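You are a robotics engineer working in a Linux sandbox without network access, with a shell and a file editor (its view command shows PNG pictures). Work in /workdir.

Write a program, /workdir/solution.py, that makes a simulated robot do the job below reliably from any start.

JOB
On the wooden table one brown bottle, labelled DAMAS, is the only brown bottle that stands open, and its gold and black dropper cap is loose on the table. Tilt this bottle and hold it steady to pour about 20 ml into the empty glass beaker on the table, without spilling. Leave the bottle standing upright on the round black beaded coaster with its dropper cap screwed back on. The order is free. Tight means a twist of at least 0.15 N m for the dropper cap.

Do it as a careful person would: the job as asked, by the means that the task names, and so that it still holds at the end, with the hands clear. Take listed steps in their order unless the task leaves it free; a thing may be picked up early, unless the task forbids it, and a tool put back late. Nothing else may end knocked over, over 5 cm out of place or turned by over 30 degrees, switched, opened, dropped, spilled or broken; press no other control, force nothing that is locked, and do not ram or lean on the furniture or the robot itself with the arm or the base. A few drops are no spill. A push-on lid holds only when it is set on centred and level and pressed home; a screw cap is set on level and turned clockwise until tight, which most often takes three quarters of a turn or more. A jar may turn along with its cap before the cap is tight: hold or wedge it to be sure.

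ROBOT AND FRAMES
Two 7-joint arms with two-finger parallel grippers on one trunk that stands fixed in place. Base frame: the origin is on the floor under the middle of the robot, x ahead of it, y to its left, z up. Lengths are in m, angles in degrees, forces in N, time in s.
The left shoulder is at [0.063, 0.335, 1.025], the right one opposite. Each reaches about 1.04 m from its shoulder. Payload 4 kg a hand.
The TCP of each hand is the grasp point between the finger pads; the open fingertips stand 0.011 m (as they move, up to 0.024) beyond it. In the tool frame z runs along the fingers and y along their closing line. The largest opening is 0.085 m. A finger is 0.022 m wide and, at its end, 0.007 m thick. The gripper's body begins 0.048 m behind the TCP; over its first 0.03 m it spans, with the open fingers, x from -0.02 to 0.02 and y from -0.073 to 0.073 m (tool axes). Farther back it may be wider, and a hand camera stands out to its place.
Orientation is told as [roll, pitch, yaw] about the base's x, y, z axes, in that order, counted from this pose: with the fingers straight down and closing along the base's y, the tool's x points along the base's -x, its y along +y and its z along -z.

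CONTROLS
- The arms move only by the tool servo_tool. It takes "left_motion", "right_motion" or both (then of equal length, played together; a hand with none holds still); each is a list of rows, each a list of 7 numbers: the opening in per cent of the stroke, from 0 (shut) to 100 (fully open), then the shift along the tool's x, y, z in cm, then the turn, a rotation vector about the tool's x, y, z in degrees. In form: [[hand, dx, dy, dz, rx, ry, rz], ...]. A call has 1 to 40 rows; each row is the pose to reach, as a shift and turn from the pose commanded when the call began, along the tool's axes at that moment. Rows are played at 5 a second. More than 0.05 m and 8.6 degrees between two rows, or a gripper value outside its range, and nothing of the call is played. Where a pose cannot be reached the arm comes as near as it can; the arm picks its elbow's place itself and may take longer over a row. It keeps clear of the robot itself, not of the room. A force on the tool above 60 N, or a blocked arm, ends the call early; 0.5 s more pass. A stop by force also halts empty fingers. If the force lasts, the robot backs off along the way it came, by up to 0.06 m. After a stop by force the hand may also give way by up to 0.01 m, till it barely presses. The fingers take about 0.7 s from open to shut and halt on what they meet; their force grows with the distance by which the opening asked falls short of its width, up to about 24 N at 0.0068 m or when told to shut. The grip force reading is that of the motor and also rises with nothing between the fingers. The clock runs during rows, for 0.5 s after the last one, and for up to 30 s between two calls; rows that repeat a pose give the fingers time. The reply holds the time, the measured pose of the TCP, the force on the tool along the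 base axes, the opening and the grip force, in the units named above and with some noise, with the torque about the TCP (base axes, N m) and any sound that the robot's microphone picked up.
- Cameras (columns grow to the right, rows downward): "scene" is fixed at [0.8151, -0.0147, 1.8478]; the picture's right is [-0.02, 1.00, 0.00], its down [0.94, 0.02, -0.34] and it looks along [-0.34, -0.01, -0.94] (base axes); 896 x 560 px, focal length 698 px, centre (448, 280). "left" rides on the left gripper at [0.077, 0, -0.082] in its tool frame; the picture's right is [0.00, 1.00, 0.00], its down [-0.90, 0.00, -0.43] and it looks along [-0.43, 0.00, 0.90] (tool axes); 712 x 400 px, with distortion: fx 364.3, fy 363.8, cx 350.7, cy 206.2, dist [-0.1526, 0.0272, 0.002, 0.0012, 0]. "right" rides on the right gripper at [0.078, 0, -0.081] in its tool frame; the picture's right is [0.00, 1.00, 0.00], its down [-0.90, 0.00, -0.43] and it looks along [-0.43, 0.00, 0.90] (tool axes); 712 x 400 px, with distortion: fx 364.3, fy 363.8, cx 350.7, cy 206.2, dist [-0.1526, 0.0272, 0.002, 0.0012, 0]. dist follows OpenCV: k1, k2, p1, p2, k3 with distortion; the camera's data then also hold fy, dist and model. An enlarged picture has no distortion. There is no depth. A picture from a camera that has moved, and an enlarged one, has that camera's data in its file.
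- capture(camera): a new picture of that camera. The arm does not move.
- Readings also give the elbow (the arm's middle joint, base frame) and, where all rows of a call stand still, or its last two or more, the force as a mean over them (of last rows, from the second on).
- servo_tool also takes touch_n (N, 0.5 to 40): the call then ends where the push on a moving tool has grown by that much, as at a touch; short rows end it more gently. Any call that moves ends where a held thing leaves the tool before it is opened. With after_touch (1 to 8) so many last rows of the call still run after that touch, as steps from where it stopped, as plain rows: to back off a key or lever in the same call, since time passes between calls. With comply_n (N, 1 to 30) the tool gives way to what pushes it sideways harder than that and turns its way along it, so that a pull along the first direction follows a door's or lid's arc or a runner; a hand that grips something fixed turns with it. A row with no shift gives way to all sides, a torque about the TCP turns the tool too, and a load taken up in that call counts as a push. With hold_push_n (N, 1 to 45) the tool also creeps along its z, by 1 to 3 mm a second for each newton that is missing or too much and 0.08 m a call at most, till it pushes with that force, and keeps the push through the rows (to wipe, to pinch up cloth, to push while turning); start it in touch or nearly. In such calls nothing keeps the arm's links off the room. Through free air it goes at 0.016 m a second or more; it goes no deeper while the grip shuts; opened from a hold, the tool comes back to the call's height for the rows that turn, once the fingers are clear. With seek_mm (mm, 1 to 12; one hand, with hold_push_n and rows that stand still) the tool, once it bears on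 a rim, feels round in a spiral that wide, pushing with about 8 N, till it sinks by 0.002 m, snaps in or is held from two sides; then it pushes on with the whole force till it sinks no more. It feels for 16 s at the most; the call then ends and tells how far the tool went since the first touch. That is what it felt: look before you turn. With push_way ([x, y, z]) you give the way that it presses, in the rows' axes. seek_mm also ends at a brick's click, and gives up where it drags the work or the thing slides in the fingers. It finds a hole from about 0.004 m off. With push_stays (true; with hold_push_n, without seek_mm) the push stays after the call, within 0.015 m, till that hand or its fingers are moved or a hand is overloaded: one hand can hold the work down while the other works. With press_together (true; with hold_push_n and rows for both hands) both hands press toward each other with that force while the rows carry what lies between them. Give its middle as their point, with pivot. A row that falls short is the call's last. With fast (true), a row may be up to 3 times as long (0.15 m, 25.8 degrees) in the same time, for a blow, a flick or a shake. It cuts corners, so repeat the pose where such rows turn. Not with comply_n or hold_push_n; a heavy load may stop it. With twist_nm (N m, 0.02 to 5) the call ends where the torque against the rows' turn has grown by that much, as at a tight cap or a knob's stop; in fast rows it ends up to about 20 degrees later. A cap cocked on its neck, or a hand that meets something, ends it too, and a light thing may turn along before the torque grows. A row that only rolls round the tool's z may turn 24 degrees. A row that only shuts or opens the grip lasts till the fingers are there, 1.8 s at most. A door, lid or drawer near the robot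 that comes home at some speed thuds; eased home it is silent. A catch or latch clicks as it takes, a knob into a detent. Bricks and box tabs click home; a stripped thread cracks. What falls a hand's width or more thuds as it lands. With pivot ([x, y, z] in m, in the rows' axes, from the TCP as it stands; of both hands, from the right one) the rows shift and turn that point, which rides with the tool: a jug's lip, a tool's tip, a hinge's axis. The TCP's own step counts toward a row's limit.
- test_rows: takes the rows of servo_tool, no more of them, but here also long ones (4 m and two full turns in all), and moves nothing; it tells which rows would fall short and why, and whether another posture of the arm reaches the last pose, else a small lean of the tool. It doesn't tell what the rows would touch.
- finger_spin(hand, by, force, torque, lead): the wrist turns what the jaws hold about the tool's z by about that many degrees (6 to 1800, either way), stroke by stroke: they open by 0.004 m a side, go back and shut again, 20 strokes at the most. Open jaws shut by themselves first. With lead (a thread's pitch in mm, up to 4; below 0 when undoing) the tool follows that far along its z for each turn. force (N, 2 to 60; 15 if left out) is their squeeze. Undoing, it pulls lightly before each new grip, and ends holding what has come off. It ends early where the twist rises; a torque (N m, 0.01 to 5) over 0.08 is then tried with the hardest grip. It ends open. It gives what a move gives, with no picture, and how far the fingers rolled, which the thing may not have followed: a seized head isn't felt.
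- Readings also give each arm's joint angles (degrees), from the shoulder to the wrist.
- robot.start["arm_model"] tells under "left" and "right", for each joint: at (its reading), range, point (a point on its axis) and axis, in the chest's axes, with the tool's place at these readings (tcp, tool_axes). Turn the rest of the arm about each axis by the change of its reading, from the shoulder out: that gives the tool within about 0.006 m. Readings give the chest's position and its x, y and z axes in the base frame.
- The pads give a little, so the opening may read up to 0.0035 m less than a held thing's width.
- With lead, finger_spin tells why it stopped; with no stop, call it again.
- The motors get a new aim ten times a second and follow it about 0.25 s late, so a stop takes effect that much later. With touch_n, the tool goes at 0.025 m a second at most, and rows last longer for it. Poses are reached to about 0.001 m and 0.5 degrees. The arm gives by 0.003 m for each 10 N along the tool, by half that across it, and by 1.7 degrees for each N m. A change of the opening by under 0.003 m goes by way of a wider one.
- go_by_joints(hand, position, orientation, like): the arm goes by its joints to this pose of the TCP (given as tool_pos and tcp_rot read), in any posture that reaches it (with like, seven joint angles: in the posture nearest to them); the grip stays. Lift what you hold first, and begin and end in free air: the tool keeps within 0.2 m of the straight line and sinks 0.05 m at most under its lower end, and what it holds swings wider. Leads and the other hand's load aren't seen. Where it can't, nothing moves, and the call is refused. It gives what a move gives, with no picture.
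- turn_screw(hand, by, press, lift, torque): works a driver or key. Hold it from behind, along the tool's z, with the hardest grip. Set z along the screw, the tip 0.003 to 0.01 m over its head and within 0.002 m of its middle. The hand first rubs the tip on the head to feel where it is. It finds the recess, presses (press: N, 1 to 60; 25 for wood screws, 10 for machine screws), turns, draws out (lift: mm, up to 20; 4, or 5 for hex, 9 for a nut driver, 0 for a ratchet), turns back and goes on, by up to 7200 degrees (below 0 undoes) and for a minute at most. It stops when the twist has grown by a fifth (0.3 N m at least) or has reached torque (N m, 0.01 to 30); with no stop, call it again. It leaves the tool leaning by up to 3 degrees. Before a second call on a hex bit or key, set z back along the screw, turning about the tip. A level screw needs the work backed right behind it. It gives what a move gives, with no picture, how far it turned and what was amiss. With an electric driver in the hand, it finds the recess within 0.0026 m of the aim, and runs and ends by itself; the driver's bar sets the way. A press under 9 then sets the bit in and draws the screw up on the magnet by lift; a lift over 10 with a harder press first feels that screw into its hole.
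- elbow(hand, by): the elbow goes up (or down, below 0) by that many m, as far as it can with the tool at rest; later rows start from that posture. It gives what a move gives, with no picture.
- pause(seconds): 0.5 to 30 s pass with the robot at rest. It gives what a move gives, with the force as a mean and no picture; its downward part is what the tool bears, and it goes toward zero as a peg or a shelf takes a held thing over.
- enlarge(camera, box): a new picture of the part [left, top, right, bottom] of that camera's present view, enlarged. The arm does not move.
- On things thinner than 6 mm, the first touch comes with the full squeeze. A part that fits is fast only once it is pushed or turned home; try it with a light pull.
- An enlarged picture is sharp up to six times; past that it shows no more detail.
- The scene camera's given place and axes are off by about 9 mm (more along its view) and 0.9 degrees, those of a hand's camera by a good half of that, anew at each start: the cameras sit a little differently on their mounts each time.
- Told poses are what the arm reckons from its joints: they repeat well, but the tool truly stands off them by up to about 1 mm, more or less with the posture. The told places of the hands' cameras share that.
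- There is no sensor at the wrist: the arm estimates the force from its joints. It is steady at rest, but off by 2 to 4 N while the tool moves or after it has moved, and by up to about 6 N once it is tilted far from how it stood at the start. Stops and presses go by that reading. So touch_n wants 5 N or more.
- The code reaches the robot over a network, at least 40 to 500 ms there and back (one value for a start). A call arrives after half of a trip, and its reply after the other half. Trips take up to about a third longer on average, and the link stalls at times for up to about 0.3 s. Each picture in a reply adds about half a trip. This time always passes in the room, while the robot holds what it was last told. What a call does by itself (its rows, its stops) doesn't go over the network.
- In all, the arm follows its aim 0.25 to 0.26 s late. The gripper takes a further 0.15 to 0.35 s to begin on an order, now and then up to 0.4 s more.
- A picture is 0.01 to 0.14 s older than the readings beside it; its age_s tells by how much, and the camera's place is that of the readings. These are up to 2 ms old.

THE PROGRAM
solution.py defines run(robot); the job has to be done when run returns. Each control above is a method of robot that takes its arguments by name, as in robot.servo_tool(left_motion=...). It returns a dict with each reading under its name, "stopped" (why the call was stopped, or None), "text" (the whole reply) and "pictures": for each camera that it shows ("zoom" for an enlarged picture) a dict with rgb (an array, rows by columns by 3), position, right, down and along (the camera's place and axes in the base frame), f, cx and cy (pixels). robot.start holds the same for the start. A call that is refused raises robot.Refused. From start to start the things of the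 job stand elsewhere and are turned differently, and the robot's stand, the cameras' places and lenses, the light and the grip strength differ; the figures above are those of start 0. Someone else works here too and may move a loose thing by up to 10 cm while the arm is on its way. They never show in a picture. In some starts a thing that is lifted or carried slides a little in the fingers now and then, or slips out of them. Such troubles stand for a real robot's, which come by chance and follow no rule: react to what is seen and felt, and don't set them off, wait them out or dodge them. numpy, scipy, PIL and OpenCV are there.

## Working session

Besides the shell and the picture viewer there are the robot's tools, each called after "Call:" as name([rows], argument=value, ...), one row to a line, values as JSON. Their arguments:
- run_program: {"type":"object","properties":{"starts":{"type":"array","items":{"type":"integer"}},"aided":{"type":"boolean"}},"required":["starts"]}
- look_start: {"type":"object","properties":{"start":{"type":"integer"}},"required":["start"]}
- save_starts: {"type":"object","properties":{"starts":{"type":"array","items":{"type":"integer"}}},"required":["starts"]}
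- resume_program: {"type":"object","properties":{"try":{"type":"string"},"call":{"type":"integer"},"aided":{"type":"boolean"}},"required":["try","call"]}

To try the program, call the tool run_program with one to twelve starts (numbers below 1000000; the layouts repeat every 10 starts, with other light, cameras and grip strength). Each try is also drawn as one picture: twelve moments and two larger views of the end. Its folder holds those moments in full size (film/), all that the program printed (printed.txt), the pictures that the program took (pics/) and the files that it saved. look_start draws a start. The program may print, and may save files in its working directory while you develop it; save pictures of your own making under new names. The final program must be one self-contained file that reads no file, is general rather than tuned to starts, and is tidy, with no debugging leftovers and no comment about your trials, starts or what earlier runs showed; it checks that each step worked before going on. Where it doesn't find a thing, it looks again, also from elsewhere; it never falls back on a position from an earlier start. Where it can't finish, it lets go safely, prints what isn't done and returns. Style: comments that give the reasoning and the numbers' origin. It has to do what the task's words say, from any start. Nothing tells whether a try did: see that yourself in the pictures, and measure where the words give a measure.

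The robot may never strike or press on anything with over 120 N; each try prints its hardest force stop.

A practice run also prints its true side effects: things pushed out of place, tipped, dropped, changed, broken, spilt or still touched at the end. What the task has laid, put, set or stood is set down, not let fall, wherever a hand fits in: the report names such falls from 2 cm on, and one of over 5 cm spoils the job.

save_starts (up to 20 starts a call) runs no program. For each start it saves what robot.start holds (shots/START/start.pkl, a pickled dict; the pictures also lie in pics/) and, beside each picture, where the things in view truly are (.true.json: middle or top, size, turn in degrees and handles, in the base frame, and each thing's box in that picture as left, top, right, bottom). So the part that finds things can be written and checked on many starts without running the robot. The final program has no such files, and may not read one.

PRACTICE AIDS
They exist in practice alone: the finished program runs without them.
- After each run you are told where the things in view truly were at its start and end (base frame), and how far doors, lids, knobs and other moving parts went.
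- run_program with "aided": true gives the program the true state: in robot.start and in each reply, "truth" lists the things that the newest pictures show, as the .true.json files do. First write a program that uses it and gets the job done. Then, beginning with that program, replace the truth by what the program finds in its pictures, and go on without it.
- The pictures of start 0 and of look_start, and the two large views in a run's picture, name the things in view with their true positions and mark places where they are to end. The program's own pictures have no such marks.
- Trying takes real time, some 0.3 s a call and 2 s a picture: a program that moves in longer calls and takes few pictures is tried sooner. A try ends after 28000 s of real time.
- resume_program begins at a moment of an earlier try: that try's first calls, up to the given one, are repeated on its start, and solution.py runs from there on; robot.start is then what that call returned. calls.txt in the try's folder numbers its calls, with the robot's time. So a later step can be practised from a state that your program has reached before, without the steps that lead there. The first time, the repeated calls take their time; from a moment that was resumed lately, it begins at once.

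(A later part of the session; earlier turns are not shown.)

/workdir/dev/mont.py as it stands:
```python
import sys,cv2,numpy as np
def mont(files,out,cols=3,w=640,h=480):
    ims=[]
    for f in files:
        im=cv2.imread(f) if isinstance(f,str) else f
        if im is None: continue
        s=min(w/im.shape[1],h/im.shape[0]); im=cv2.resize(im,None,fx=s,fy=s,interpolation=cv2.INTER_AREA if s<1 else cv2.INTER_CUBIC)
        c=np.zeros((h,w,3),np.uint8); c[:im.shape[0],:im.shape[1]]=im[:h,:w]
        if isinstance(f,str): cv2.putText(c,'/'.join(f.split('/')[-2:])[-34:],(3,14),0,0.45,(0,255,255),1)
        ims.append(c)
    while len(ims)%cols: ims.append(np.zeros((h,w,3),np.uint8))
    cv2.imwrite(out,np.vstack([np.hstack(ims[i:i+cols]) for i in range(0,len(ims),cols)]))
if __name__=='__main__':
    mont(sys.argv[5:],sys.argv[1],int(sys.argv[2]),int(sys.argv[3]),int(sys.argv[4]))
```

```bash
cd /workdir; ls; ls dev dev/src runs | head -100; wc -l dev/src/*; cat dev/build.py dev/spy.py dev/vis.py dev/sub.py
```

```text
dev
pics
runs
shots
solution.py
start0
dev:
base.py
build.py
e1.py
e2.py
e3.py
e4.py
e5.py
e6.py
kin.py
mock.py
model.py
mont.py
shapefit.py
spy.py
src
src_v1
sub.py
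util.py
vis.py

dev/src:
10_geom.py
20_shapes.py
30_view.py
40_overhead.py
50_hand.py
60_bench.py
70_gauge.py
80_job.py
90_run.py

runs:
002_start0
003_start0
004_start0
005_start0
006_start0
007_start0
008_start0
009_start0
010_start0
011_start1
011_start5
012_start10
012_start11
012_start12
012_start13
012_start14
012_start15
013_start10
013_start14
013_start15
013_start16
013_start17
013_start18
013_start19
013_start23
   76 dev/src/10_geom.py
   58 dev/src/20_shapes.py
  162 dev/src/30_view.py
   93 dev/src/40_overhead.py
  173 dev/src/50_hand.py
  159 dev/src/60_bench.py
   60 dev/src/70_gauge.py
  301 dev/src/80_job.py
    4 dev/src/90_run.py
 1086 total
import glob,sys,pickle,re
a=dict(x.split('=') if '=' in x else (x,'1') for x in sys.argv[1:])
src=''.join(open(f).read() for f in sorted(glob.glob('/workdir/dev/src/*.py')))
if 'final' not in a:
    res=None
    if 'resume' in a:
        run,step=a['resume'].split(':'); log=pickle.load(open(f'/workdir/runs/{run}/log.pkl','rb'))
        e=[x for x in log if x['name']=='@step' and x['step']==step][int(a.get('k',0))]; res=dict(n=e['n'],step=step,state=e['state']); print('resume at call',e['n'])
    steps=['prepare','pour','park_bottle','fit_cap','screw_cap','shelve_bottle']
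    src+=f"\n_ASSIST={'assist' in a}\n_STOP={a.get('stop')!r}\n_STEPS={steps}\n_RESUME={res!r}\n".replace('np.float64','float')+open('/workdir/dev/spy.py').read()
    if 'extra' in a: src+=open(a['extra']).read()
open('/workdir/solution.py','w').write(src); compile(src,'s','exec'); print(len(src.split('\n')),'lines')
# ---- development shim
import pickle, time, traceback, base64, os
np.set_printoptions(precision=4, suppress=True, linewidth=200)
_NAMES={'bottle':'dropper bottle','beaker':'glass beaker','coaster':'beaded black coaster','cap':'dropper cap'}
_MID={'bottle':0.0635,'beaker':0.0365,'coaster':0.0105,'cap':-0.0368}
class Spy:
    def __init__(s,robot,n=0):
        s.r=robot; s.start=robot.start; s.Refused=robot.Refused; s.n=n; s.truth={}; s.t0=time.time(); s.log=[]; s.t=0; s.keep('start',{},robot.start)
    def keep(s,name,args,rep):
        for t in rep.get('truth') or []: s.truth[t['name']]=t
        s.t=rep.get('time_s',s.t)
        r={k:v for k,v in rep.items() if k not in('pictures','text')}
        r['pictures']={c:{k:v for k,v in p.items() if k!='rgb'} for c,p in (rep.get('pictures') or {}).items()}
        if 'sound' in rep.get('text',''): print('   SOUND',[l for l in rep['text'].split('\n') if 'sound' in l])
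        if rep.get('stopped'): print('   stop',s.n,rep['stopped'][:110])
        s.log.append(dict(n=s.n,name=name,args=args,rep=r,wall=time.time()-s.t0))
    def save(s): pickle.dump(s.log,open('log.pkl','wb'))
    def __getattr__(s,name):
        def f(**k):
            rep=getattr(s.r,name)(**k); s.n+=1; s.keep(name,k,rep); return rep
        return f
    def err(s,name,pose):
        t=s.truth.get(_NAMES[name])
        return None if t is None else np.round(1000*(pose.carry(_MID[name]*Z)-t['centre']),1)
    def true(s,name):
        t=s.truth[_NAMES[name]]; c=np.array(t['centre'],float)
        if name=='cap': return Pose(c-0.0368*bearing(t['yaw']+90),turn(Z,t['yaw']+270)@turn(Y,90))
        return Pose([c[0],c[1],t['foot_top_z'][0]])
def _state(job):
    P=lambda p: None if p is None else (p.at.tolist(),p.axes.tolist())
    return dict(table=float(job.table),scene_error=None if job.scene_error is None else job.scene_error.tolist(),things={k:P(v) for k,v in job.things.items()},
      hands={h.name:dict(opening=h.opening,mount=P(h.mount),holds=h.holds,load=P(h.load)) for h in(job.left,job.right)},
      extra={k:v for k,v in job.__dict__.items() if isinstance(v,(bool,int,float,str))})
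def _restore(job,d):
    P=lambda p: None if p is None else Pose(p[0],np.array(p[1]))
    job.__dict__.update(d['extra']); job.table=d['table']; job.scene_error=None if d['scene_error'] is None else np.array(d['scene_error']); job.things={k:P(v) for k,v in d['things'].items()}
    for h in(job.left,job.right):
        e=d['hands'][h.name]; h.opening=e['opening']; h.mount=P(e['mount']); h.holds=e['holds']; h.load=P(e['load'])
_plain_run=run
def run(robot):
    spy=Spy(robot,_RESUME['n'] if _RESUME else 0); sup=[]; marks=[]
    f0=fit
    def fit1(*a,**k):
        r=f0(*a,**k); sup.append(r[1].round(2).tolist()); return r
    globals()['fit']=fit1
    def watch(meth):
        m0=getattr(Bench,meth)
        def g(self,hand,*a,**k):
            sup.clear(); st=_state(self); n0=spy.n; c0=time.process_time(); ok=m0(self,hand,*a,**k)
            name=a[0] if meth=='sight' else hand.holds
            pose=self.things[name] if meth=='sight' else hand.pose@hand.load
            e=spy.err(name,pose)
            spy.log.append(dict(name='@'+meth,n=n0+1,hand=hand.name,thing=name,before=st,after=_state(self),ok=ok,err=e,truth=spy.truth.get(_NAMES[name])))
            print(f'  [{n0+1} {spy.t:.0f}s] {meth} {hand.name} {name} {ok} err {e} sup {sup} at {pose.at}',f'lean {angle_between(pose.axes[:,2],Z):.1f}/{(spy.truth.get(_NAMES[name]) or {}).get("tilt")}' if meth!='sight' else '',f'cpu {time.process_time()-c0:.2f}')
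            if _ASSIST and meth=='sight' and e is not None and (not ok or np.abs(e).max()>5):
                print('   ASSISTED'); self.things[name]=spy.true(name); ok=True
                if self.scene_error is None: self.scene_error=np.zeros(3)
            return ok
        setattr(Bench,meth,g)
    watch('sight'); watch('check_load')
    sb=Job.sight_beaker
    def sb1(self):
        ok=sb(self); print(f'  [{spy.n} {spy.t:.0f}s] beaker',ok,spy.err('beaker',self.things['beaker']),np.round(locate_glass.q,3),self.foot)
        spy.log.append(dict(name='@beaker',n=spy.n,foot=self.foot,truth=spy.truth.get(_NAMES['beaker']))); return ok
    Job.sight_beaker=sb1
    n0=Bench.note
    def note(self,plan,names,*a):
        r=n0(self,plan,names,*a); print(f'  [{spy.n} {spy.t:.0f}s] note',{n:spy.err(n,self.things[n]) if n not in r else 'missing' for n in names}); return r
    Bench.note=note
    live=[not _RESUME]
    for nm in _STEPS:
        def mk(nm,m0):
            def g(self,*a,**k):
                if not live[0]:
                    if nm!=_RESUME['step']: return
                    live[0]=True; _restore(self,_RESUME['state'])
                print(f'== {nm} after call {spy.n}, t={spy.t:.0f}, wall={time.time()-spy.t0:.0f}'); spy.log.append(dict(name='@step',step=nm,n=spy.n,state=_state(self))); spy.save()
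                if nm==_STOP: raise SystemError('stop')
                return m0(self,*a,**k)
            return g
        setattr(Job,nm,mk(nm,getattr(Job,nm)))
    try: _plain_run(spy)
    except Exception: print(traceback.format_exc())
    print(f'== end after call {spy.n}, t={spy.t:.0f}, wall={time.time()-spy.t0:.0f}, began {time.strftime("%H:%M:%S",time.gmtime(spy.t0))}'); spy.save()
import os,pickle,json,sys,glob,time
sys.path.insert(0,'/workdir/dev')
from mont import mont
for _f in sorted(glob.glob('/workdir/dev/src/[0-8]*.py')): exec(compile(open(_f).read(),_f,'exec'))
np.set_printoptions(precision=4,suppress=True,linewidth=190)
def load(n):
    if os.path.exists(n+'.pkl'): p=pickle.load(open(n+'.pkl','rb'))
    else: p={k:(np.array(v) if isinstance(v,list) else v) for k,v in json.load(open(n+'.json')).items()}
    p['rgb']=cv2.cvtColor(cv2.imread(n+'.png'),cv2.COLOR_BGR2RGB); return p
def told(rep,h): return Pose(rep[h+'_tool_pos'],Rotation.from_euler('xyz',rep[h+'_tcp_rot'],degrees=True).as_matrix()@np.diag([-1.,1,-1]))
def draw(view,items,k=2,box=None,gamma=0.7):
    im=cv2.resize((255*(view.rgb/255)**gamma).astype(np.uint8)[...,::-1].copy(),None,fx=k,fy=k,interpolation=cv2.INTER_CUBIC)
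    allu=[]
    for shape,pose,col in items:
        e=Outline(view,shape,pose); u=view.pixels(pose.carry(e.points)); allu.append(u)
        for a in u*k-.5:
            if np.abs(a).max()<1e4: cv2.circle(im,(int(a[0]*8),int(a[1]*8)),6,col,-1,cv2.LINE_AA,3)
    if box is not None:
        u=np.vstack(allu); lo=np.clip(u.min(0)-box,0,view.size-2); hi=np.clip(u.max(0)+box,lo+2,view.size)
        im=im[int(lo[1]*k):int(hi[1]*k),int(lo[0]*k):int(hi[0]*k)]
    return im
def calib(pic,T,S=None):
    S=S or PADS; v=View(pic); c=v.camera.axes.T
    p,sc=search(v,S,T,grid(0.012,0.0015,c[0],c[1],2*c[2]),3)
    q,sup=refine(v,S,p,c,c,reaches=(6,5,4,3,2,2))
    return q.inverse()@v.camera,sup
def six(d): return np.r_[d.at*1000,Rotation.from_matrix(d.axes).as_rotvec(degrees=True)]
NAMES={'bottle':'dropper bottle','beaker':'glass beaker','coaster':'beaded black coaster','cap':'dropper cap'}
def true_pose(name,t):
    c=np.array(t['centre'],float)
    if name=='cap': 
        a=bearing(t['yaw']+90); return Pose(c-0.0368*a,turn(Z,t['yaw']+270)@turn(Y,90))
    return Pose([c[0],c[1],t['foot_top_z'][0]])
def layout(i):
    T={}
    for j in (i%10,i%10+10):
        d=json.load(open(f'/workdir/shots/{j}/pics/000_scene.true.json')); d=d['things'] if isinstance(d,dict) else d
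        T.update({t['name']:t for t in d})
    return {n:true_pose(n,T[m]) for n,m in NAMES.items()}

def P_(p): return None if p is None else Pose(p[0],np.array(p[1]))
class Run:
    def __init__(s,name):
        s.dir=f'/workdir/runs/{name}/'; s.log=pickle.load(open(s.dir+'log.pkl','rb')); s.calls={e['n']:e for e in s.log if e['name'][0]!='@'}
        s.events=[e for e in s.log if e['name'][0]=='@']; st=[e.get('state') or e.get('after') for e in s.events if e.get('state') or e.get('after')][-1]
        s.mount={h:P_(st['hands'][h]['mount']) for h in('left','right')}; s.table=st['table']; s.first=min(s.calls)
        for h in('left','right'):
            if np.linalg.norm(s.mount[h].at)<0.05:
                p=s.calls[0]['rep']['pictures'][h]; s.mount[h]=s.tool(0,h).inverse()@Pose(p['position'],np.column_stack([p[k] for k in('right','down','along')]))@s.mount[h]
    def pic(s,n):
        e=s.calls[n]; (c,p),=e['rep']['pictures'].items(); ns=[k for k,x in s.calls.items() if x['name'] in('capture','enlarge')]; fs=sorted(glob.glob(s.dir+'pics/*.png'),key=lambda f:int(os.path.basename(f).split('_')[0])); f=fs[len(fs)-len(ns)+ns.index(n)]; assert f.endswith(c+'.png'),(f,c)
        return {**p,'rgb':cv2.cvtColor(cv2.imread(f),cv2.COLOR_BGR2RGB)}
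    def view(s,n):
        h=s.calls[n]['args']['camera']; return View(s.pic(n),None if h=='scene' else s.tool(n,h)@s.mount[h])
    def tool(s,n,h):
        while h+'_tool_pos' not in s.calls[n]['rep']: n-=1
        return told(s.calls[n]['rep'],h)
    def truth(s,n,name):
        while n>=s.first:
            for t in s.calls[n]['rep'].get('truth') or []:
                if t['name']==NAMES[name]: return t
            n-=1
def sheet(ims,cols,f='/tmp/w/a.png',w=None,labels=None):
    w=w or 1900//cols; h=max(int(i.shape[0]*w/i.shape[1]) for i in ims); h=min(h,int(w*1.3)); out=[]
    for k,i in enumerate(ims):
        q=min(w/i.shape[1],h/i.shape[0]); r=cv2.resize(i,None,fx=q,fy=q,interpolation=cv2.INTER_AREA)[:h,:w]; c=np.zeros((h,w,3),np.uint8); c[:r.shape[0],:r.shape[1]]=r
        if labels: cv2.putText(c,str(labels[k]),(4,16),0,0.55,(0,255,255),2)
        out.append(c)
    while len(out)%cols: out.append(0*out[0])
    cv2.imwrite(f,np.vstack([np.hstack(out[i:i+cols]) for i in range(0,len(out),cols)]))

def plot(x,*ys,w=620,h=230,title='',xt=1.0):
    im=np.full((h,w,3),255,np.uint8); x=np.asarray(x); lo=min(np.min(y) for y in ys); hi=max(np.max(y) for y in ys)+1e-9
    fx=lambda a:(a-x.min())/(x.max()-x.min())*(w-1)
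    for t in np.arange(np.ceil(x.min()/xt)*xt,x.max(),xt):
        cv2.line(im,(int(fx(t)),0),(int(fx(t)),h),(220,220,220)); cv2.putText(im,f'{t:g}',(int(fx(t)),h-3),0,0.35,(0,0,0))
    for y,c in zip(ys,[(200,0,0),(0,0,200),(0,150,0),(0,150,200),(150,0,150),(0,0,0)]*3):
        cv2.polylines(im,[np.int32(np.c_[fx(x),(h-15)-(np.asarray(y)-lo)/(hi-lo)*(h-30)]*8)],False,c,1,cv2.LINE_AA,3)
    cv2.putText(im,f'{title} [{lo:.3g},{hi:.3g}]',(4,12),0,0.45,(0,0,0)); return im
def sub(f,*pairs):
    f='/workdir/dev/src/'+f if '/' not in f else f
    s=open(f).read()
    for a,b in pairs:
        assert s.count(a)==1,(f,a,s.count(a))
        s=s.replace(a,b)
    open(f,'w').write(s)
```

```bash
cd /workdir/dev/src; cat 10_geom.py 20_shapes.py 30_view.py
```

```text
import cv2
import numpy as np
from scipy.spatial.transform import Rotation

X, Y, Z = np.eye(3)


# ---------------------------------------------------------------- geometry

def turn(axis, degrees):
    """Matrix of a turn about a unit axis."""
    return Rotation.from_rotvec(np.radians(degrees) * np.asarray(axis, float)).as_matrix()


def bearing(heading):
    """Level unit vector, heading degrees to the left of straight ahead."""
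    return turn(Z, heading) @ X


def heading_of(vector):
    return np.degrees(np.arctan2(vector[1], vector[0]))


def attitude(heading, pitch, roll=0.0):
    """Tool axes with the fingers along heading and pitch degrees below level.

    Roll 0 has the hand's camera on top and roll +-180 underneath.
    """
    level = np.column_stack([Z, -Y, X])
    return turn(Z, heading) @ turn(Y, pitch) @ level @ turn(Z, roll)


def angle_between(a, b):
    return np.degrees(np.arccos(np.clip(a @ b / np.linalg.norm(a) / np.linalg.norm(b), -1, 1)))


def apart(a, b):
    """Distance as seen from above."""
    return float(np.hypot(a[0] - b[0], a[1] - b[1]))


class Pose:
    """A place and three axes (the columns of a matrix); a @ b chains two of them."""

    def __init__(self, at=(0, 0, 0), axes=None):
        self.at = np.array(at, float)
        self.axes = np.eye(3) if axes is None else axes

    def __matmul__(self, other):
        return Pose(self.carry(other.at), self.axes @ other.axes)

    def __add__(self, shift):
        return Pose(self.at + shift, self.axes)

    def carry(self, points):
        return np.asarray(points, float) @ self.axes.T + self.at

    def inverse(self):
        return Pose(-self.at @ self.axes, self.axes.T)

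    def backed(self, distance):
        """Drawn back along its own z."""
        return self + -distance * self.axes[:, 2]

    def turned(self, rotation, pivot):
        return Pose(pivot + rotation @ (self.at - pivot), rotation @ self.axes)

    def toward(self, other, part):
        swing = Rotation.from_matrix(other.axes @ self.axes.T).as_rotvec()
        return Pose(self.at + part * (other.at - self.at),
                    Rotation.from_rotvec(part * swing).as_matrix() @ self.axes)

    def degrees_to(self, other):
        return np.degrees(Rotation.from_matrix(other.axes @ self.axes.T).magnitude())


# ---------------------------------------------------------------- shapes

# A shape is a list of convex parts, each a cloud of points and a tint. The tint weighs the
# colour change from inside the part to outside it; with all zeros any change counts.
DARK = np.ones(3) / 3
ANY = np.zeros(3)
MILKY = -Z


def lathe(*profile):
    """Points on a body that is round about z, from (height, radius) pairs in mm."""
    angle = np.radians(np.arange(0, 360, 7.5))
    ring = np.column_stack([np.cos(angle), np.sin(angle), 0 * angle])
    return np.vstack([radius * ring + height * Z for height, radius in profile]) / 1000


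def pad_shape():
    """Both open fingers in the tool frame: the dark rubber and the pale edge of its backing."""
    angle = np.radians(np.arange(0, 91, 15))
    corner = np.column_stack([6 + 5 * np.cos(angle), 6 + 5 * np.sin(angle)])
    rim = np.vstack([[11, -26.3], corner])
    shape = []
    for side in (1, -1):
        for edge, faces, tint in ((np.vstack([rim, rim * [-1, 1]]), (42.55, 44.0), DARK),
                                  (rim[:5], (44.0, 49.05), ANY)):
            shape.append((np.array([[x, side * y, z] for x, z in edge for y in faces]) / 1000, tint))
    return shape


PADS = pad_shape()

# Sizes of the four things, measured in close-ups (m).
BOTTLE_RADIUS, BOTTLE_HEIGHT, NECK_RADIUS, SHOULDER_HEIGHT = 0.024, 0.127, 0.0093, 0.103
BEAKER_RADIUS, BEAKER_HEIGHT = 0.027, 0.073
COASTER_RADIUS, COASTER_HEIGHT, COASTER_FLOOR = 0.0625, 0.021, 0.010
COLLAR_RADIUS, TUBE_LENGTH = 0.0145, 0.101

# Standing things have their origin in the middle of the foot. The cap has it in the middle of
# the gold collar, with z toward the bulb.
NECK = (lathe((108.5, 9.25), (127, 9.25)), DARK)
SHOULDER = (lathe((99.7, 23.8), (102.7, 23.1), (104.7, 21), (106.7, 16), (108.5, 9.25)), DARK)
LABEL = (lathe((6.3, 23.8), (99.7, 23.8)), ANY)
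BULB = (lathe((12.5, 5.4), (23.3, 5.8), (25.4, 5.3), (27.2, 4.1), (28.4, 2.2), (28.8, 0.1)), DARK)
FLANGE = (lathe((9, 8.25), (12, 8.25)), DARK)
COLLAR = (lathe((-10.1, 14.55), (9.1, 14.55), (10.1, 13.5)), ANY)
TUBE = (lathe((-16, 3.3), (-87.5, 3.3), (-100.6, 1.1)), MILKY)
SHAPES = {
    "bottle": [NECK, SHOULDER, LABEL],
    "cap": [BULB, FLANGE, COLLAR, TUBE],
    "beaker": [(lathe((0, 22), (1, 24), (3, 25.2), (70, 25.2)), ANY), (lathe((72, 26)), ANY)],
    "coaster": [(lathe((0, 53), (3, 58), (10, 60.5), (17, 58), (20, 53)), DARK)],
}


# What the opening reads on each: the pads give a little on the bottle.
GRIP_WIDTH = {"bottle": 0.0455, "cap": 0.029}


# ---------------------------------------------------------------- pictures

class View:
    """A picture with its camera, whose pose is the told one unless a better one is given."""

    def __init__(self, picture, camera=None):
        self.rgb = picture["rgb"].astype(np.float32)
        self.size = np.array(self.rgb.shape[1::-1])
        axes = np.column_stack([picture[name] for name in ("right", "down", "along")])
        self.camera = camera or Pose(picture["position"], axes)
        self.focal = np.array([picture["f"], picture.get("fy") or picture["f"]])
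        self.centre = np.array([picture["cx"], picture["cy"]])
        self.dist = picture.get("dist")

    def rays(self, points):
        """Points as directions (x / z, y / z) in the camera's axes."""
        local = (np.asarray(points) - self.camera.at) @ self.camera.axes
        return local[..., :2] / np.maximum(local[..., 2:], 0.01)

    def pixels(self, points):
        ray = self.rays(points)
        if self.dist is not None:
            k1, k2, p1, p2, k3 = self.dist
            # The lens formula folds back far outside the picture, hence the clip.
            x, y = np.moveaxis(np.clip(ray, -1.6, 1.6), -1, 0)
            rr = x * x + y * y
            gain = 1 + rr * (k1 + rr * (k2 + rr * k3))
            ray = np.stack([x * gain + 2 * p1 * x * y + p2 * (rr + 2 * x * x),
                            y * gain + 2 * p2 * x * y + p1 * (rr + 2 * y * y)], -1)
        return self.centre + self.focal * ray

    def scale(self, point):
        """Pixels per metre at a point."""
        return self.focal[0] / max((point - self.camera.at) @ self.camera.axes[:, 2], 0.01)

    def shows(self, pixels, margin=3):
        return np.all((pixels > margin) & (pixels < self.size - margin), axis=-1)

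    def sample(self, pixels, blur=0.0):
        """Colours at a two-dimensional array of pixel places."""
        image = cv2.GaussianBlur(self.rgb, (0, 0), blur) if blur else self.rgb
        return cv2.remap(image, (pixels - 0.5).astype(np.float32), None, cv2.INTER_LINEAR,
                         borderMode=cv2.BORDER_REPLICATE)


class Outline:
    """Points along the edge of each convex part of a shape, as one view sees it at a pose."""

    def __init__(self, view, shape, pose, spacing=3.0):
        points, normals, tints, parts = [], [], [], []
        for number, (cloud, tint) in enumerate(shape):
            hull = cv2.convexHull(view.rays(pose.carry(cloud)).astype(np.float32),
                                  returnPoints=False)[:, 0]
            loop = cloud[np.append(hull, hull[0])]
            way = np.linalg.norm(np.diff(view.rays(pose.carry(loop)), axis=0), axis=1)
            way = np.append(0, np.cumsum(way)) * view.focal[0]
            stops = np.linspace(0, way[-1], int(np.clip(way[-1] / spacing, 24, 120)) * 4 + 1)
            dense = np.column_stack([np.interp(stops, way, column) for column in loop.T])
            seen = view.pixels(pose.carry(dense))
            along = seen[3::4] - seen[1::4]
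            along /= np.linalg.norm(along, axis=1, keepdims=True) + 1e-9
            points.append(dense[2::4])
            normals.append(np.column_stack([along[:, 1], -along[:, 0]]))
            tints.append(np.tile(tint, (len(along), 1)))
            parts.append(np.full(len(along), number))
        self.points, self.normals = np.vstack(points), np.vstack(normals)
        self.tints, self.parts = np.vstack(tints), np.concatenate(parts)

    def steps(self, outside, inside):
        """Contrast across the edge, relative to the brightness there, in each part's own sense."""
        change = (outside - inside) / ((outside + inside).mean(-1, keepdims=True) + 30)
        signed = (change * self.tints[:, None]).sum(-1)
        either = np.abs(change).mean(-1)
        return np.where(self.tints.any(axis=1)[:, None], signed, either)


def grid(reach, pitch, *axes):
    """All shifts up to reach along these axes, pitch apart."""
    ticks = np.arange(-round(reach / pitch), round(reach / pitch) + 1) * pitch
    return np.stack(np.meshgrid(*[ticks] * len(axes)), -1).reshape(-1, len(axes)) @ np.array(axes)


def middle_in_view(view, shape, pose):
    """The point to turn a shape about, so that a turn doesn't also shift what is seen of it."""
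    points = pose.carry(Outline(view, shape, pose, spacing=12.0).points)
    return np.average(points, axis=0, weights=view.shows(view.pixels(points)) + 1e-6)


def search(view, shape, pose, shifts, gap):
    """The shift of pose at which the outline has the most contrast; gap (pixels) is the leeway."""
    edge = Outline(view, shape, pose, spacing=6.0)
    pixels = view.pixels(pose.carry(edge.points)[:, None] + shifts)
    across = gap * edge.normals[:, None]
    steps = edge.steps(view.sample(pixels + across, gap / 2), view.sample(pixels - across, gap / 2))
    # The tanh keeps a few harsh edges from outvoting a whole faint outline.
    score = (np.tanh(steps / 0.2) * view.shows(pixels)).mean(axis=0)
    return pose + shifts[score.argmax()], score.max()


def refine(view, shape, pose, shifts=(), turns=(), reaches=(6, 4, 2.5, 2), faint=0.08):
    """Draws the outline onto the nearest edges by shifting and turning the pose along given axes.

    Returns the pose and, for each part, the share of its outline in view that lies on an edge.
    A step of less than faint hardly counts as an edge.
    """
    pivot = middle_in_view(view, shape, pose)

    def moved(amounts):
        spin = np.array(amounts[len(shifts):]) @ np.reshape(turns, (-1, 3))
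        return (pose.turned(Rotation.from_rotvec(spin).as_matrix(), pivot)
                + np.array(amounts[:len(shifts)]) @ np.reshape(shifts, (-1, 3)))

    for reach in reaches:
        edge = Outline(view, shape, pose)
        pixels = view.pixels(pose.carry(edge.points))
        ticks = np.arange(-reach - 1.5, reach + 1.6, 0.5)
        line = view.sample(pixels[:, None] + ticks[:, None] * edge.normals[:, None], 0.7)
        change = line[:, 4:] - line[:, :-4]
        level = line.mean(axis=1, keepdims=True)
        steps = edge.steps(level + change / 2, level - change / 2)
        row, peak = np.arange(len(steps)), steps[:, 1:-1].argmax(axis=1) + 1
        before, top, after = steps[row, peak - 1], steps[row, peak], steps[row, peak + 1]
        summit = (top >= before) & (top >= after) & view.shows(pixels)
        offset = ticks[2:-2][peak] + summit * 0.25 * (after - before) / np.maximum(
            2 * top - before - after, 1e-6)
        weight = summit * np.clip(top / faint, 0, 1) ** 2
        slopes = np.column_stack([
            ((view.pixels(moved(nudge).carry(edge.points)) - pixels) * edge.normals).sum(1) / 1e-4
            for nudge in 1e-4 * np.eye(len(shifts) + len(turns))])
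        # One pixel's worth of damping per 10 mm or 0.1 rad holds what the picture can't tell.
        damping = np.diag([1e4] * len(shifts) + [1e2] * len(turns))
        miss = offset
        for width in reach * np.array([2, 1, 0.5, 0.35, 0.25, 0.25]):
            trust = weight / (1 + (miss / width) ** 2) ** 2
            amounts = np.linalg.solve(slopes.T * trust @ slopes + damping, slopes.T * trust @ offset)
            miss = offset - slopes @ amounts
        pose = moved(amounts)
    # The shapes are true to about 0.4 mm, which in a close view is more than a pixel.
    hits = weight * (np.abs(miss) < max(1, 0.0004 * view.scale(pose.at)))
    shown = view.shows(pixels)
    return pose, np.bincount(edge.parts, hits) / np.maximum(np.bincount(edge.parts, shown), 12)


def fit(view, shape, guess, reach, shifts, hinge=Z, swing=0, loose=False):
    """Looks for a shape up to reach from guess along two axes and swing degrees about a hinge.

    The search goes from coarse to fine and ends with refine; loose frees the third shift there.
    """
    pivot = middle_in_view(view, shape, guess)
    scale, notch = view.scale(pivot), 4
    while True:
        pitch = max(reach / 12, 2 / scale)
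        angles = np.arange(-(swing // notch), swing // notch + 1) * notch
        guess, _ = max((search(view, shape, guess.turned(turn(hinge, angle), pivot),
                               grid(reach, pitch, *shifts), max(2, 0.8 * pitch * scale))
                        for angle in angles), key=lambda found: found[1])
        if pitch * scale < 4:
            return refine(view, shape, guess, (X, Y, Z) if loose else shifts, [hinge] if swing else [])
        pivot = middle_in_view(view, shape, guess)
        reach, swing, notch = 2 * pitch, min(swing, notch), notch / 2
```

```bash
cd /workdir/dev/src; cat 40_overhead.py 50_hand.py
```

```text
class Overhead:
    """The scene picture redrawn as a plan of all that the arms can reach, 1 mm to a pixel."""

    CORNER = np.array([0.40, -0.60])
    SIZE = (600, 1200)

    def __init__(self, view, table):
        self.view, self.table = view, table
        plan, seen = self.plan(0.0)
        # The wood is warmer in colour than the floor under any light; the chairs are warmer still.
        warmth = cv2.GaussianBlur(plan[..., 0] - plan[..., 2], (0, 0), 3)
        lit = seen & (plan.mean(-1) > np.median(plan.mean(-1)[seen]) - 0.5)
        floor, wood = np.percentile(warmth[lit], [10, 75])
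        for _ in range(5):
            warm = warmth > (floor + wood) / 2
            floor, wood = np.median(warmth[lit & ~warm]), np.median(warmth[lit & warm])
        bare = (lit & (np.abs(warmth - wood) < 0.55 * (wood - floor))).astype(np.uint8)
        bare = cv2.morphologyEx(bare, cv2.MORPH_OPEN, np.ones((9, 9), np.uint8))
        _, patches, stats, _ = cv2.connectedComponentsWithStats(bare)
        self.bare = (patches == 1 + stats[1:, cv2.CC_STAT_AREA].argmax()).astype(np.uint8)
        self.top = cv2.fillConvexPoly(np.zeros_like(bare), cv2.convexHull(cv2.findNonZero(self.bare)), 1)
        self.wood = np.median(plan[self.bare > 0], axis=0)

    def place(self, row, column, height=0.0):
        return np.stack(np.broadcast_arrays(self.CORNER[0] + row / 1000, self.CORNER[1] + column / 1000,
                                            self.table + height), -1)

    def plan(self, height):
        """Log colours on the level plane this far above the table, and where it is in view."""
        pixels = self.view.pixels(self.place(*np.indices(self.SIZE), height))
        return np.log(self.view.sample(pixels) + 8), self.view.shows(pixels)

    @staticmethod
    def ring(inner, outer):
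        reach = int(outer) + 1
        radius = np.hypot(*np.mgrid[-reach:reach + 1, -reach:reach + 1])
        return ((radius >= inner) & (radius <= outer)).astype(np.uint8)

    def around(self, image, inner, outer):
        """Mean over a ring (radii in mm) about each pixel."""
        ring = self.ring(inner, outer)
        return cv2.filter2D(image, -1, ring / ring.sum())

    def find(self, name, hands):
        """The pose of a thing on the table and how well it matches (about 1 at best).

        hands are points on the robot: its black grippers must not pass for a dark thing.
        """
        height = {"bottle": SHOULDER_HEIGHT, "beaker": BEAKER_HEIGHT,
                  "coaster": COASTER_FLOOR, "cap": COLLAR_RADIUS}[name]
        plan, seen = self.plan(height)
        tone = (plan - self.wood).astype(np.float32)
        grey = tone.mean(-1)
        dark = np.clip(-grey / 0.4 - 0.75, 0, 1)
        if name == "coaster":
            score = self.around(dark, 0, 55) - self.around(dark, 67, 77)
        elif name == "bottle":
            score = self.around(dark, 0, 21) - self.around(dark, 28, 36)
        elif name == "cap":
            # The collar is gold with pale streaks, and the bulb a dark blob 20 mm from its middle.
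            gold = np.clip((tone[..., 1] - tone[..., 2]) / 0.12 - 0.5, 0, 1)
            gold = cv2.morphologyEx(gold, cv2.MORPH_CLOSE, np.ones((11, 11), np.uint8))
            bulb = self.around(dark, 0, 7) - self.around(dark, 11, 17)
            score = np.minimum(self.around(gold, 0, 15) - self.around(gold, 20, 28),
                               cv2.dilate(bulb, self.ring(17, 23)))
        else:
            # From above the glass shows only by its rim, a dark line 2 mm wide.
            line = cv2.morphologyEx(cv2.GaussianBlur(grey, (0, 0), 0.7), cv2.MORPH_BLACKHAT,
                                    np.ones((7, 7), np.uint8))
            line = np.clip(line / 0.25, 0, 1)
            score = (self.around(line, 24.5, 26.5) - self.around(line, 29, 33) / 2
                     - self.around(line, 18, 22) / 2 - self.around(dark, 0, 20))
        eye, free = self.view.camera.at, self.top.copy()
        rays = hands[hands[:, 2] < eye[2] - 0.02] - eye
        cast = eye + rays * (self.table + height - eye[2]) / rays[:, 2:]
        for row, column in np.round((cast[:, :2] - self.CORNER) * 1000).astype(int):
            free[max(row, 0):max(row + 1, 0), max(column, 0):max(column + 1, 0)] = 0
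        allowed = seen & (cv2.erode(free, self.ring(0, 12)) > 0)
        row, column = np.unravel_index(np.where(allowed, score, -1).argmax(), self.SIZE)
        pose, match = Pose(self.place(row, column)), score[row, column]
        if name == "cap":
            heading = max(range(0, 360, 3), key=lambda heading: cv2.getRectSubPix(
                bulb, (1, 1), tuple(([row, column] + 20 * bearing(heading)[:2])[::-1]))[0, 0])
            pose = Pose(pose.at + COLLAR_RADIUS * Z, turn(Z, heading) @ turn(Y, 90))
        return pose, float(match) if allowed[row, column] else 0.0

    def open_places(self, margin):
        """Places on the table, 10 mm apart, with nothing but bare wood within margin."""
        room = cv2.distanceTransform(np.pad(self.bare, 1), cv2.DIST_L2, 5)[1:-1, 1:-1]
        rows, columns = np.nonzero(room[::10, ::10] > 1000 * margin)
        return self.place(10 * rows, 10 * columns)


# ---------------------------------------------------------------- hands

class Unfinished(Exception):
    """A step of the job can't be completed."""


class Slipped(Exception):
    """A held thing has left the fingers."""


def box(x, y, z):
    """Points about 12 mm apart on the faces of a box, from its limits in mm."""
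    ticks = [np.linspace(low, high, int(high - low) // 12 + 2) for low, high in (x, y, z)]
    points = np.stack(np.meshgrid(*ticks), -1).reshape(-1, 3)
    return points[np.isin(points[:, 0], x) | np.isin(points[:, 1], y) | np.isin(points[:, 2], z)] / 1000


# The hand's motor block, camera and wrist in its tool frame.
BODY = np.vstack([box((-55, 55), (-20, 20), (-115, -75)), box((55, 95), (-45, 45), (-110, -78)),
                  box((-42, 75), (-45, 45), (-310, -115))])
WRIST = 0.31                # from the TCP back to the wrist's joints
STRETCH = (0.243, 0.735)    # least and greatest distance from shoulder to wrist, by the arm's model
STROKE = 0.085
UPENDED = np.diag([-1.0, 1.0, -1.0])    # the tool's axes at a roll, pitch and yaw of 0
# Metres and degrees to a row; servo_tool takes up to 0.05 and 8.6.
BRISK, CAREFUL, SLOW = (0.04, 7.0), (0.025, 5.0), (0.012, 3.0)


def route(start, stops, pace):
    """One pose to a row from start through the stops, easing in and out."""
    poses = [start, *stops]
    marks = np.cumsum([0] + [max(np.linalg.norm(b.at - a.at) / pace[0], a.degrees_to(b) / pace[1], 1e-6)
                             for a, b in zip(poses, poses[1:])])
    count = int(np.ceil(marks[-1])) + 2
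    speed = np.minimum(np.minimum(np.arange(count) + 1, count - np.arange(count)), 3)
    path = []
    for mark in marks[-1] * np.cumsum(speed) / speed.sum():
        leg = min(np.searchsorted(marks, mark), len(stops)) - 1
        path.append(poses[leg].toward(poses[leg + 1], (mark - marks[leg]) / (marks[leg + 1] - marks[leg])))
    return path


class Hand:
    """One arm with its gripper and camera. Both hands share the dict of latest readings."""

    def __init__(self, robot, name, readings):
        self.robot, self.name, self.readings = robot, name, readings
        self.side = 1 if name == "left" else -1     # the arms are mirror images
        self.shoulder = np.array([0.063, 0.335 * self.side, 1.025])
        self.opening = 100.0
        self.mount = None                    # the camera's pose in the tool frame
        self.holds, self.load = None, None   # the held thing's name and its pose in the tool frame

    def call(self, control, **arguments):
        reply = getattr(self.robot, control)(**arguments)
        self.readings.update(reply)
        return reply

    def reading(self, what):
        return self.readings[f"{self.name}_{what}"]

    @property
    def pose(self):
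        axes = Rotation.from_euler("xyz", self.reading("tcp_rot"), degrees=True).as_matrix()
        return Pose(self.reading("tool_pos"), axes @ UPENDED)

    def slack(self, pose):
        """How far the wrist is from the nearer end of its reach at this pose."""
        stretch = np.linalg.norm(pose.backed(WRIST).at - self.shoulder)
        return min(stretch - STRETCH[0], STRETCH[1] - stretch)

    def bulk(self):
        """Points on the hand and on what it holds, in the tool frame."""
        half = 500 * self.reading("width")
        side = np.vstack([box((-11, 11), (half, half + 16), (-30, 24)),
                          box((-20, 20), (0, 56 + 0.4 * half), (-90, -30))])
        load = [self.load.carry(cloud[::4]) for cloud, _ in SHAPES.get(self.holds, [])]
        return np.vstack([BODY, side, side * [1, -1, 1], *load])

    def play(self, rows, **options):
        """Plays rows of (shift in cm, turn in degrees); returns why they were stopped, if so."""
        rows = [[self.opening, *map(float, row)] for row in rows]
        stopped = self.call("servo_tool", **{f"{self.name}_motion": rows}, **options)["stopped"]
        if self.holds and self.reading("width") < GRIP_WIDTH[self.holds] - 0.007:
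            name, self.holds = self.holds, None
            raise Slipped(name)
        return stopped

    def follow(self, path, **options):
        # 22 rows at the briskest pace turn less than 180 degrees, where rotation vectors wrap.
        for first in range(0, len(path), 22):
            back = self.pose.inverse()
            steps = [back @ pose for pose in path[first:first + 22]]
            stopped = self.play([[*100 * step.at, *Rotation.from_matrix(step.axes).as_rotvec(degrees=True)]
                                 for step in steps], **options)
            if stopped:
                return stopped
        return None

    def go(self, *stops, pace=BRISK, rest=1):
        """Moves through the stops, and rests there for some rows so that the arm has settled."""
        for _ in range(2):
            stopped = self.follow(route(self.pose, stops, pace) + [stops[-1]] * rest)
            if np.linalg.norm(self.pose.at - stops[-1].at) < 0.004 and self.pose.degrees_to(stops[-1]) < 2:
                return
            if stopped:
                break
            stops = stops[-1:]
        raise Unfinished(f"the {self.name} hand can't get to {stops[-1].at.round(3)} ({stopped})")

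    def change_posture(self, pose, joints):
        """Goes to a pose in free air, in the posture nearest to these joint angles."""
        angles = Rotation.from_matrix(pose.axes @ UPENDED).as_euler("xyz", degrees=True)
        try:
            self.call("go_by_joints", hand=self.name, position=pose.at.tolist(),
                      orientation=angles.tolist(), like=joints)
        except self.robot.Refused as error:
            print("refused", error)
            self.roll_for(pose.axes)
        self.go(pose)

    def press_down(self, depth):
        """Sinks by up to depth, 10 mm a second; true if it met something on the way."""
        start = self.pose
        # 6 N is just above the error of the force estimate while the arm moves.
        return bool(self.follow([start + -sunk * Z for sunk in np.arange(0.002, depth + 0.001, 0.002)],
                                touch_n=6))

    def twist_to(self, axes):
        """The roll that leaves only a swing to these axes, the way that the last joint allows."""
        *_, z, w = Rotation.from_matrix(self.pose.axes.T @ axes).as_quat()
        joint = self.side * self.reading("joint angles")[6]
        return (joint + 2 * np.degrees(np.arctan2(z, w)) + 180) % 360 - 180 - joint

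    def roll_for(self, axes):
        degrees = self.twist_to(axes)
        calls = int(abs(degrees) // 170) + 1
        for _ in range(calls if abs(degrees) > 20 else 0):
            ticks = np.linspace(0, degrees / calls, int(abs(degrees) / calls // 22) + 2)
            self.play([[0, 0, 0, 0, 0, tick] for tick in (*ticks[1:], ticks[-1])])

    def open_to(self, width):
        self.opening, self.holds = 100 * width / STROKE, None
        self.play([[0] * 6])

    def grasp(self, name, pose):
        """Shuts on a thing at this pose; true if the fingers stop at its width."""
        self.open_to(0)
        if abs(self.reading("width") - GRIP_WIDTH[name]) > 0.004:
            return False
        self.holds, self.load = name, self.pose.inverse() @ pose
        return True

    def view(self):
        return View(self.call("capture", camera=self.name)["pictures"][self.name], self.pose @ self.mount)

    def close_up(self, view, points):
        """An enlarged picture of the part of view that holds these points."""
        pixels = view.pixels(points)
        limits = np.clip([pixels.min(axis=0) - 8, pixels.max(axis=0) + 8], 0, view.size).astype(int)
        reply = self.call("enlarge", camera=self.name, box=limits.ravel().tolist())
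        return View(reply["pictures"]["zoom"], view.camera)

    def calibrate(self, picture):
        """Finds how the camera really sits from where the open fingers show in its picture."""
        view, tool = View(picture), self.pose
        right, down, along = view.camera.axes.T
        seen, _ = search(view, PADS, tool, grid(0.012, 0.0015, right, down, 2 * along), 3)
        seen, support = refine(view, PADS, seen, view.camera.axes.T, view.camera.axes.T, (6, 5, 4, 3, 2, 2))
        self.mount = seen.inverse() @ view.camera
        return support.mean() > 0.4
```

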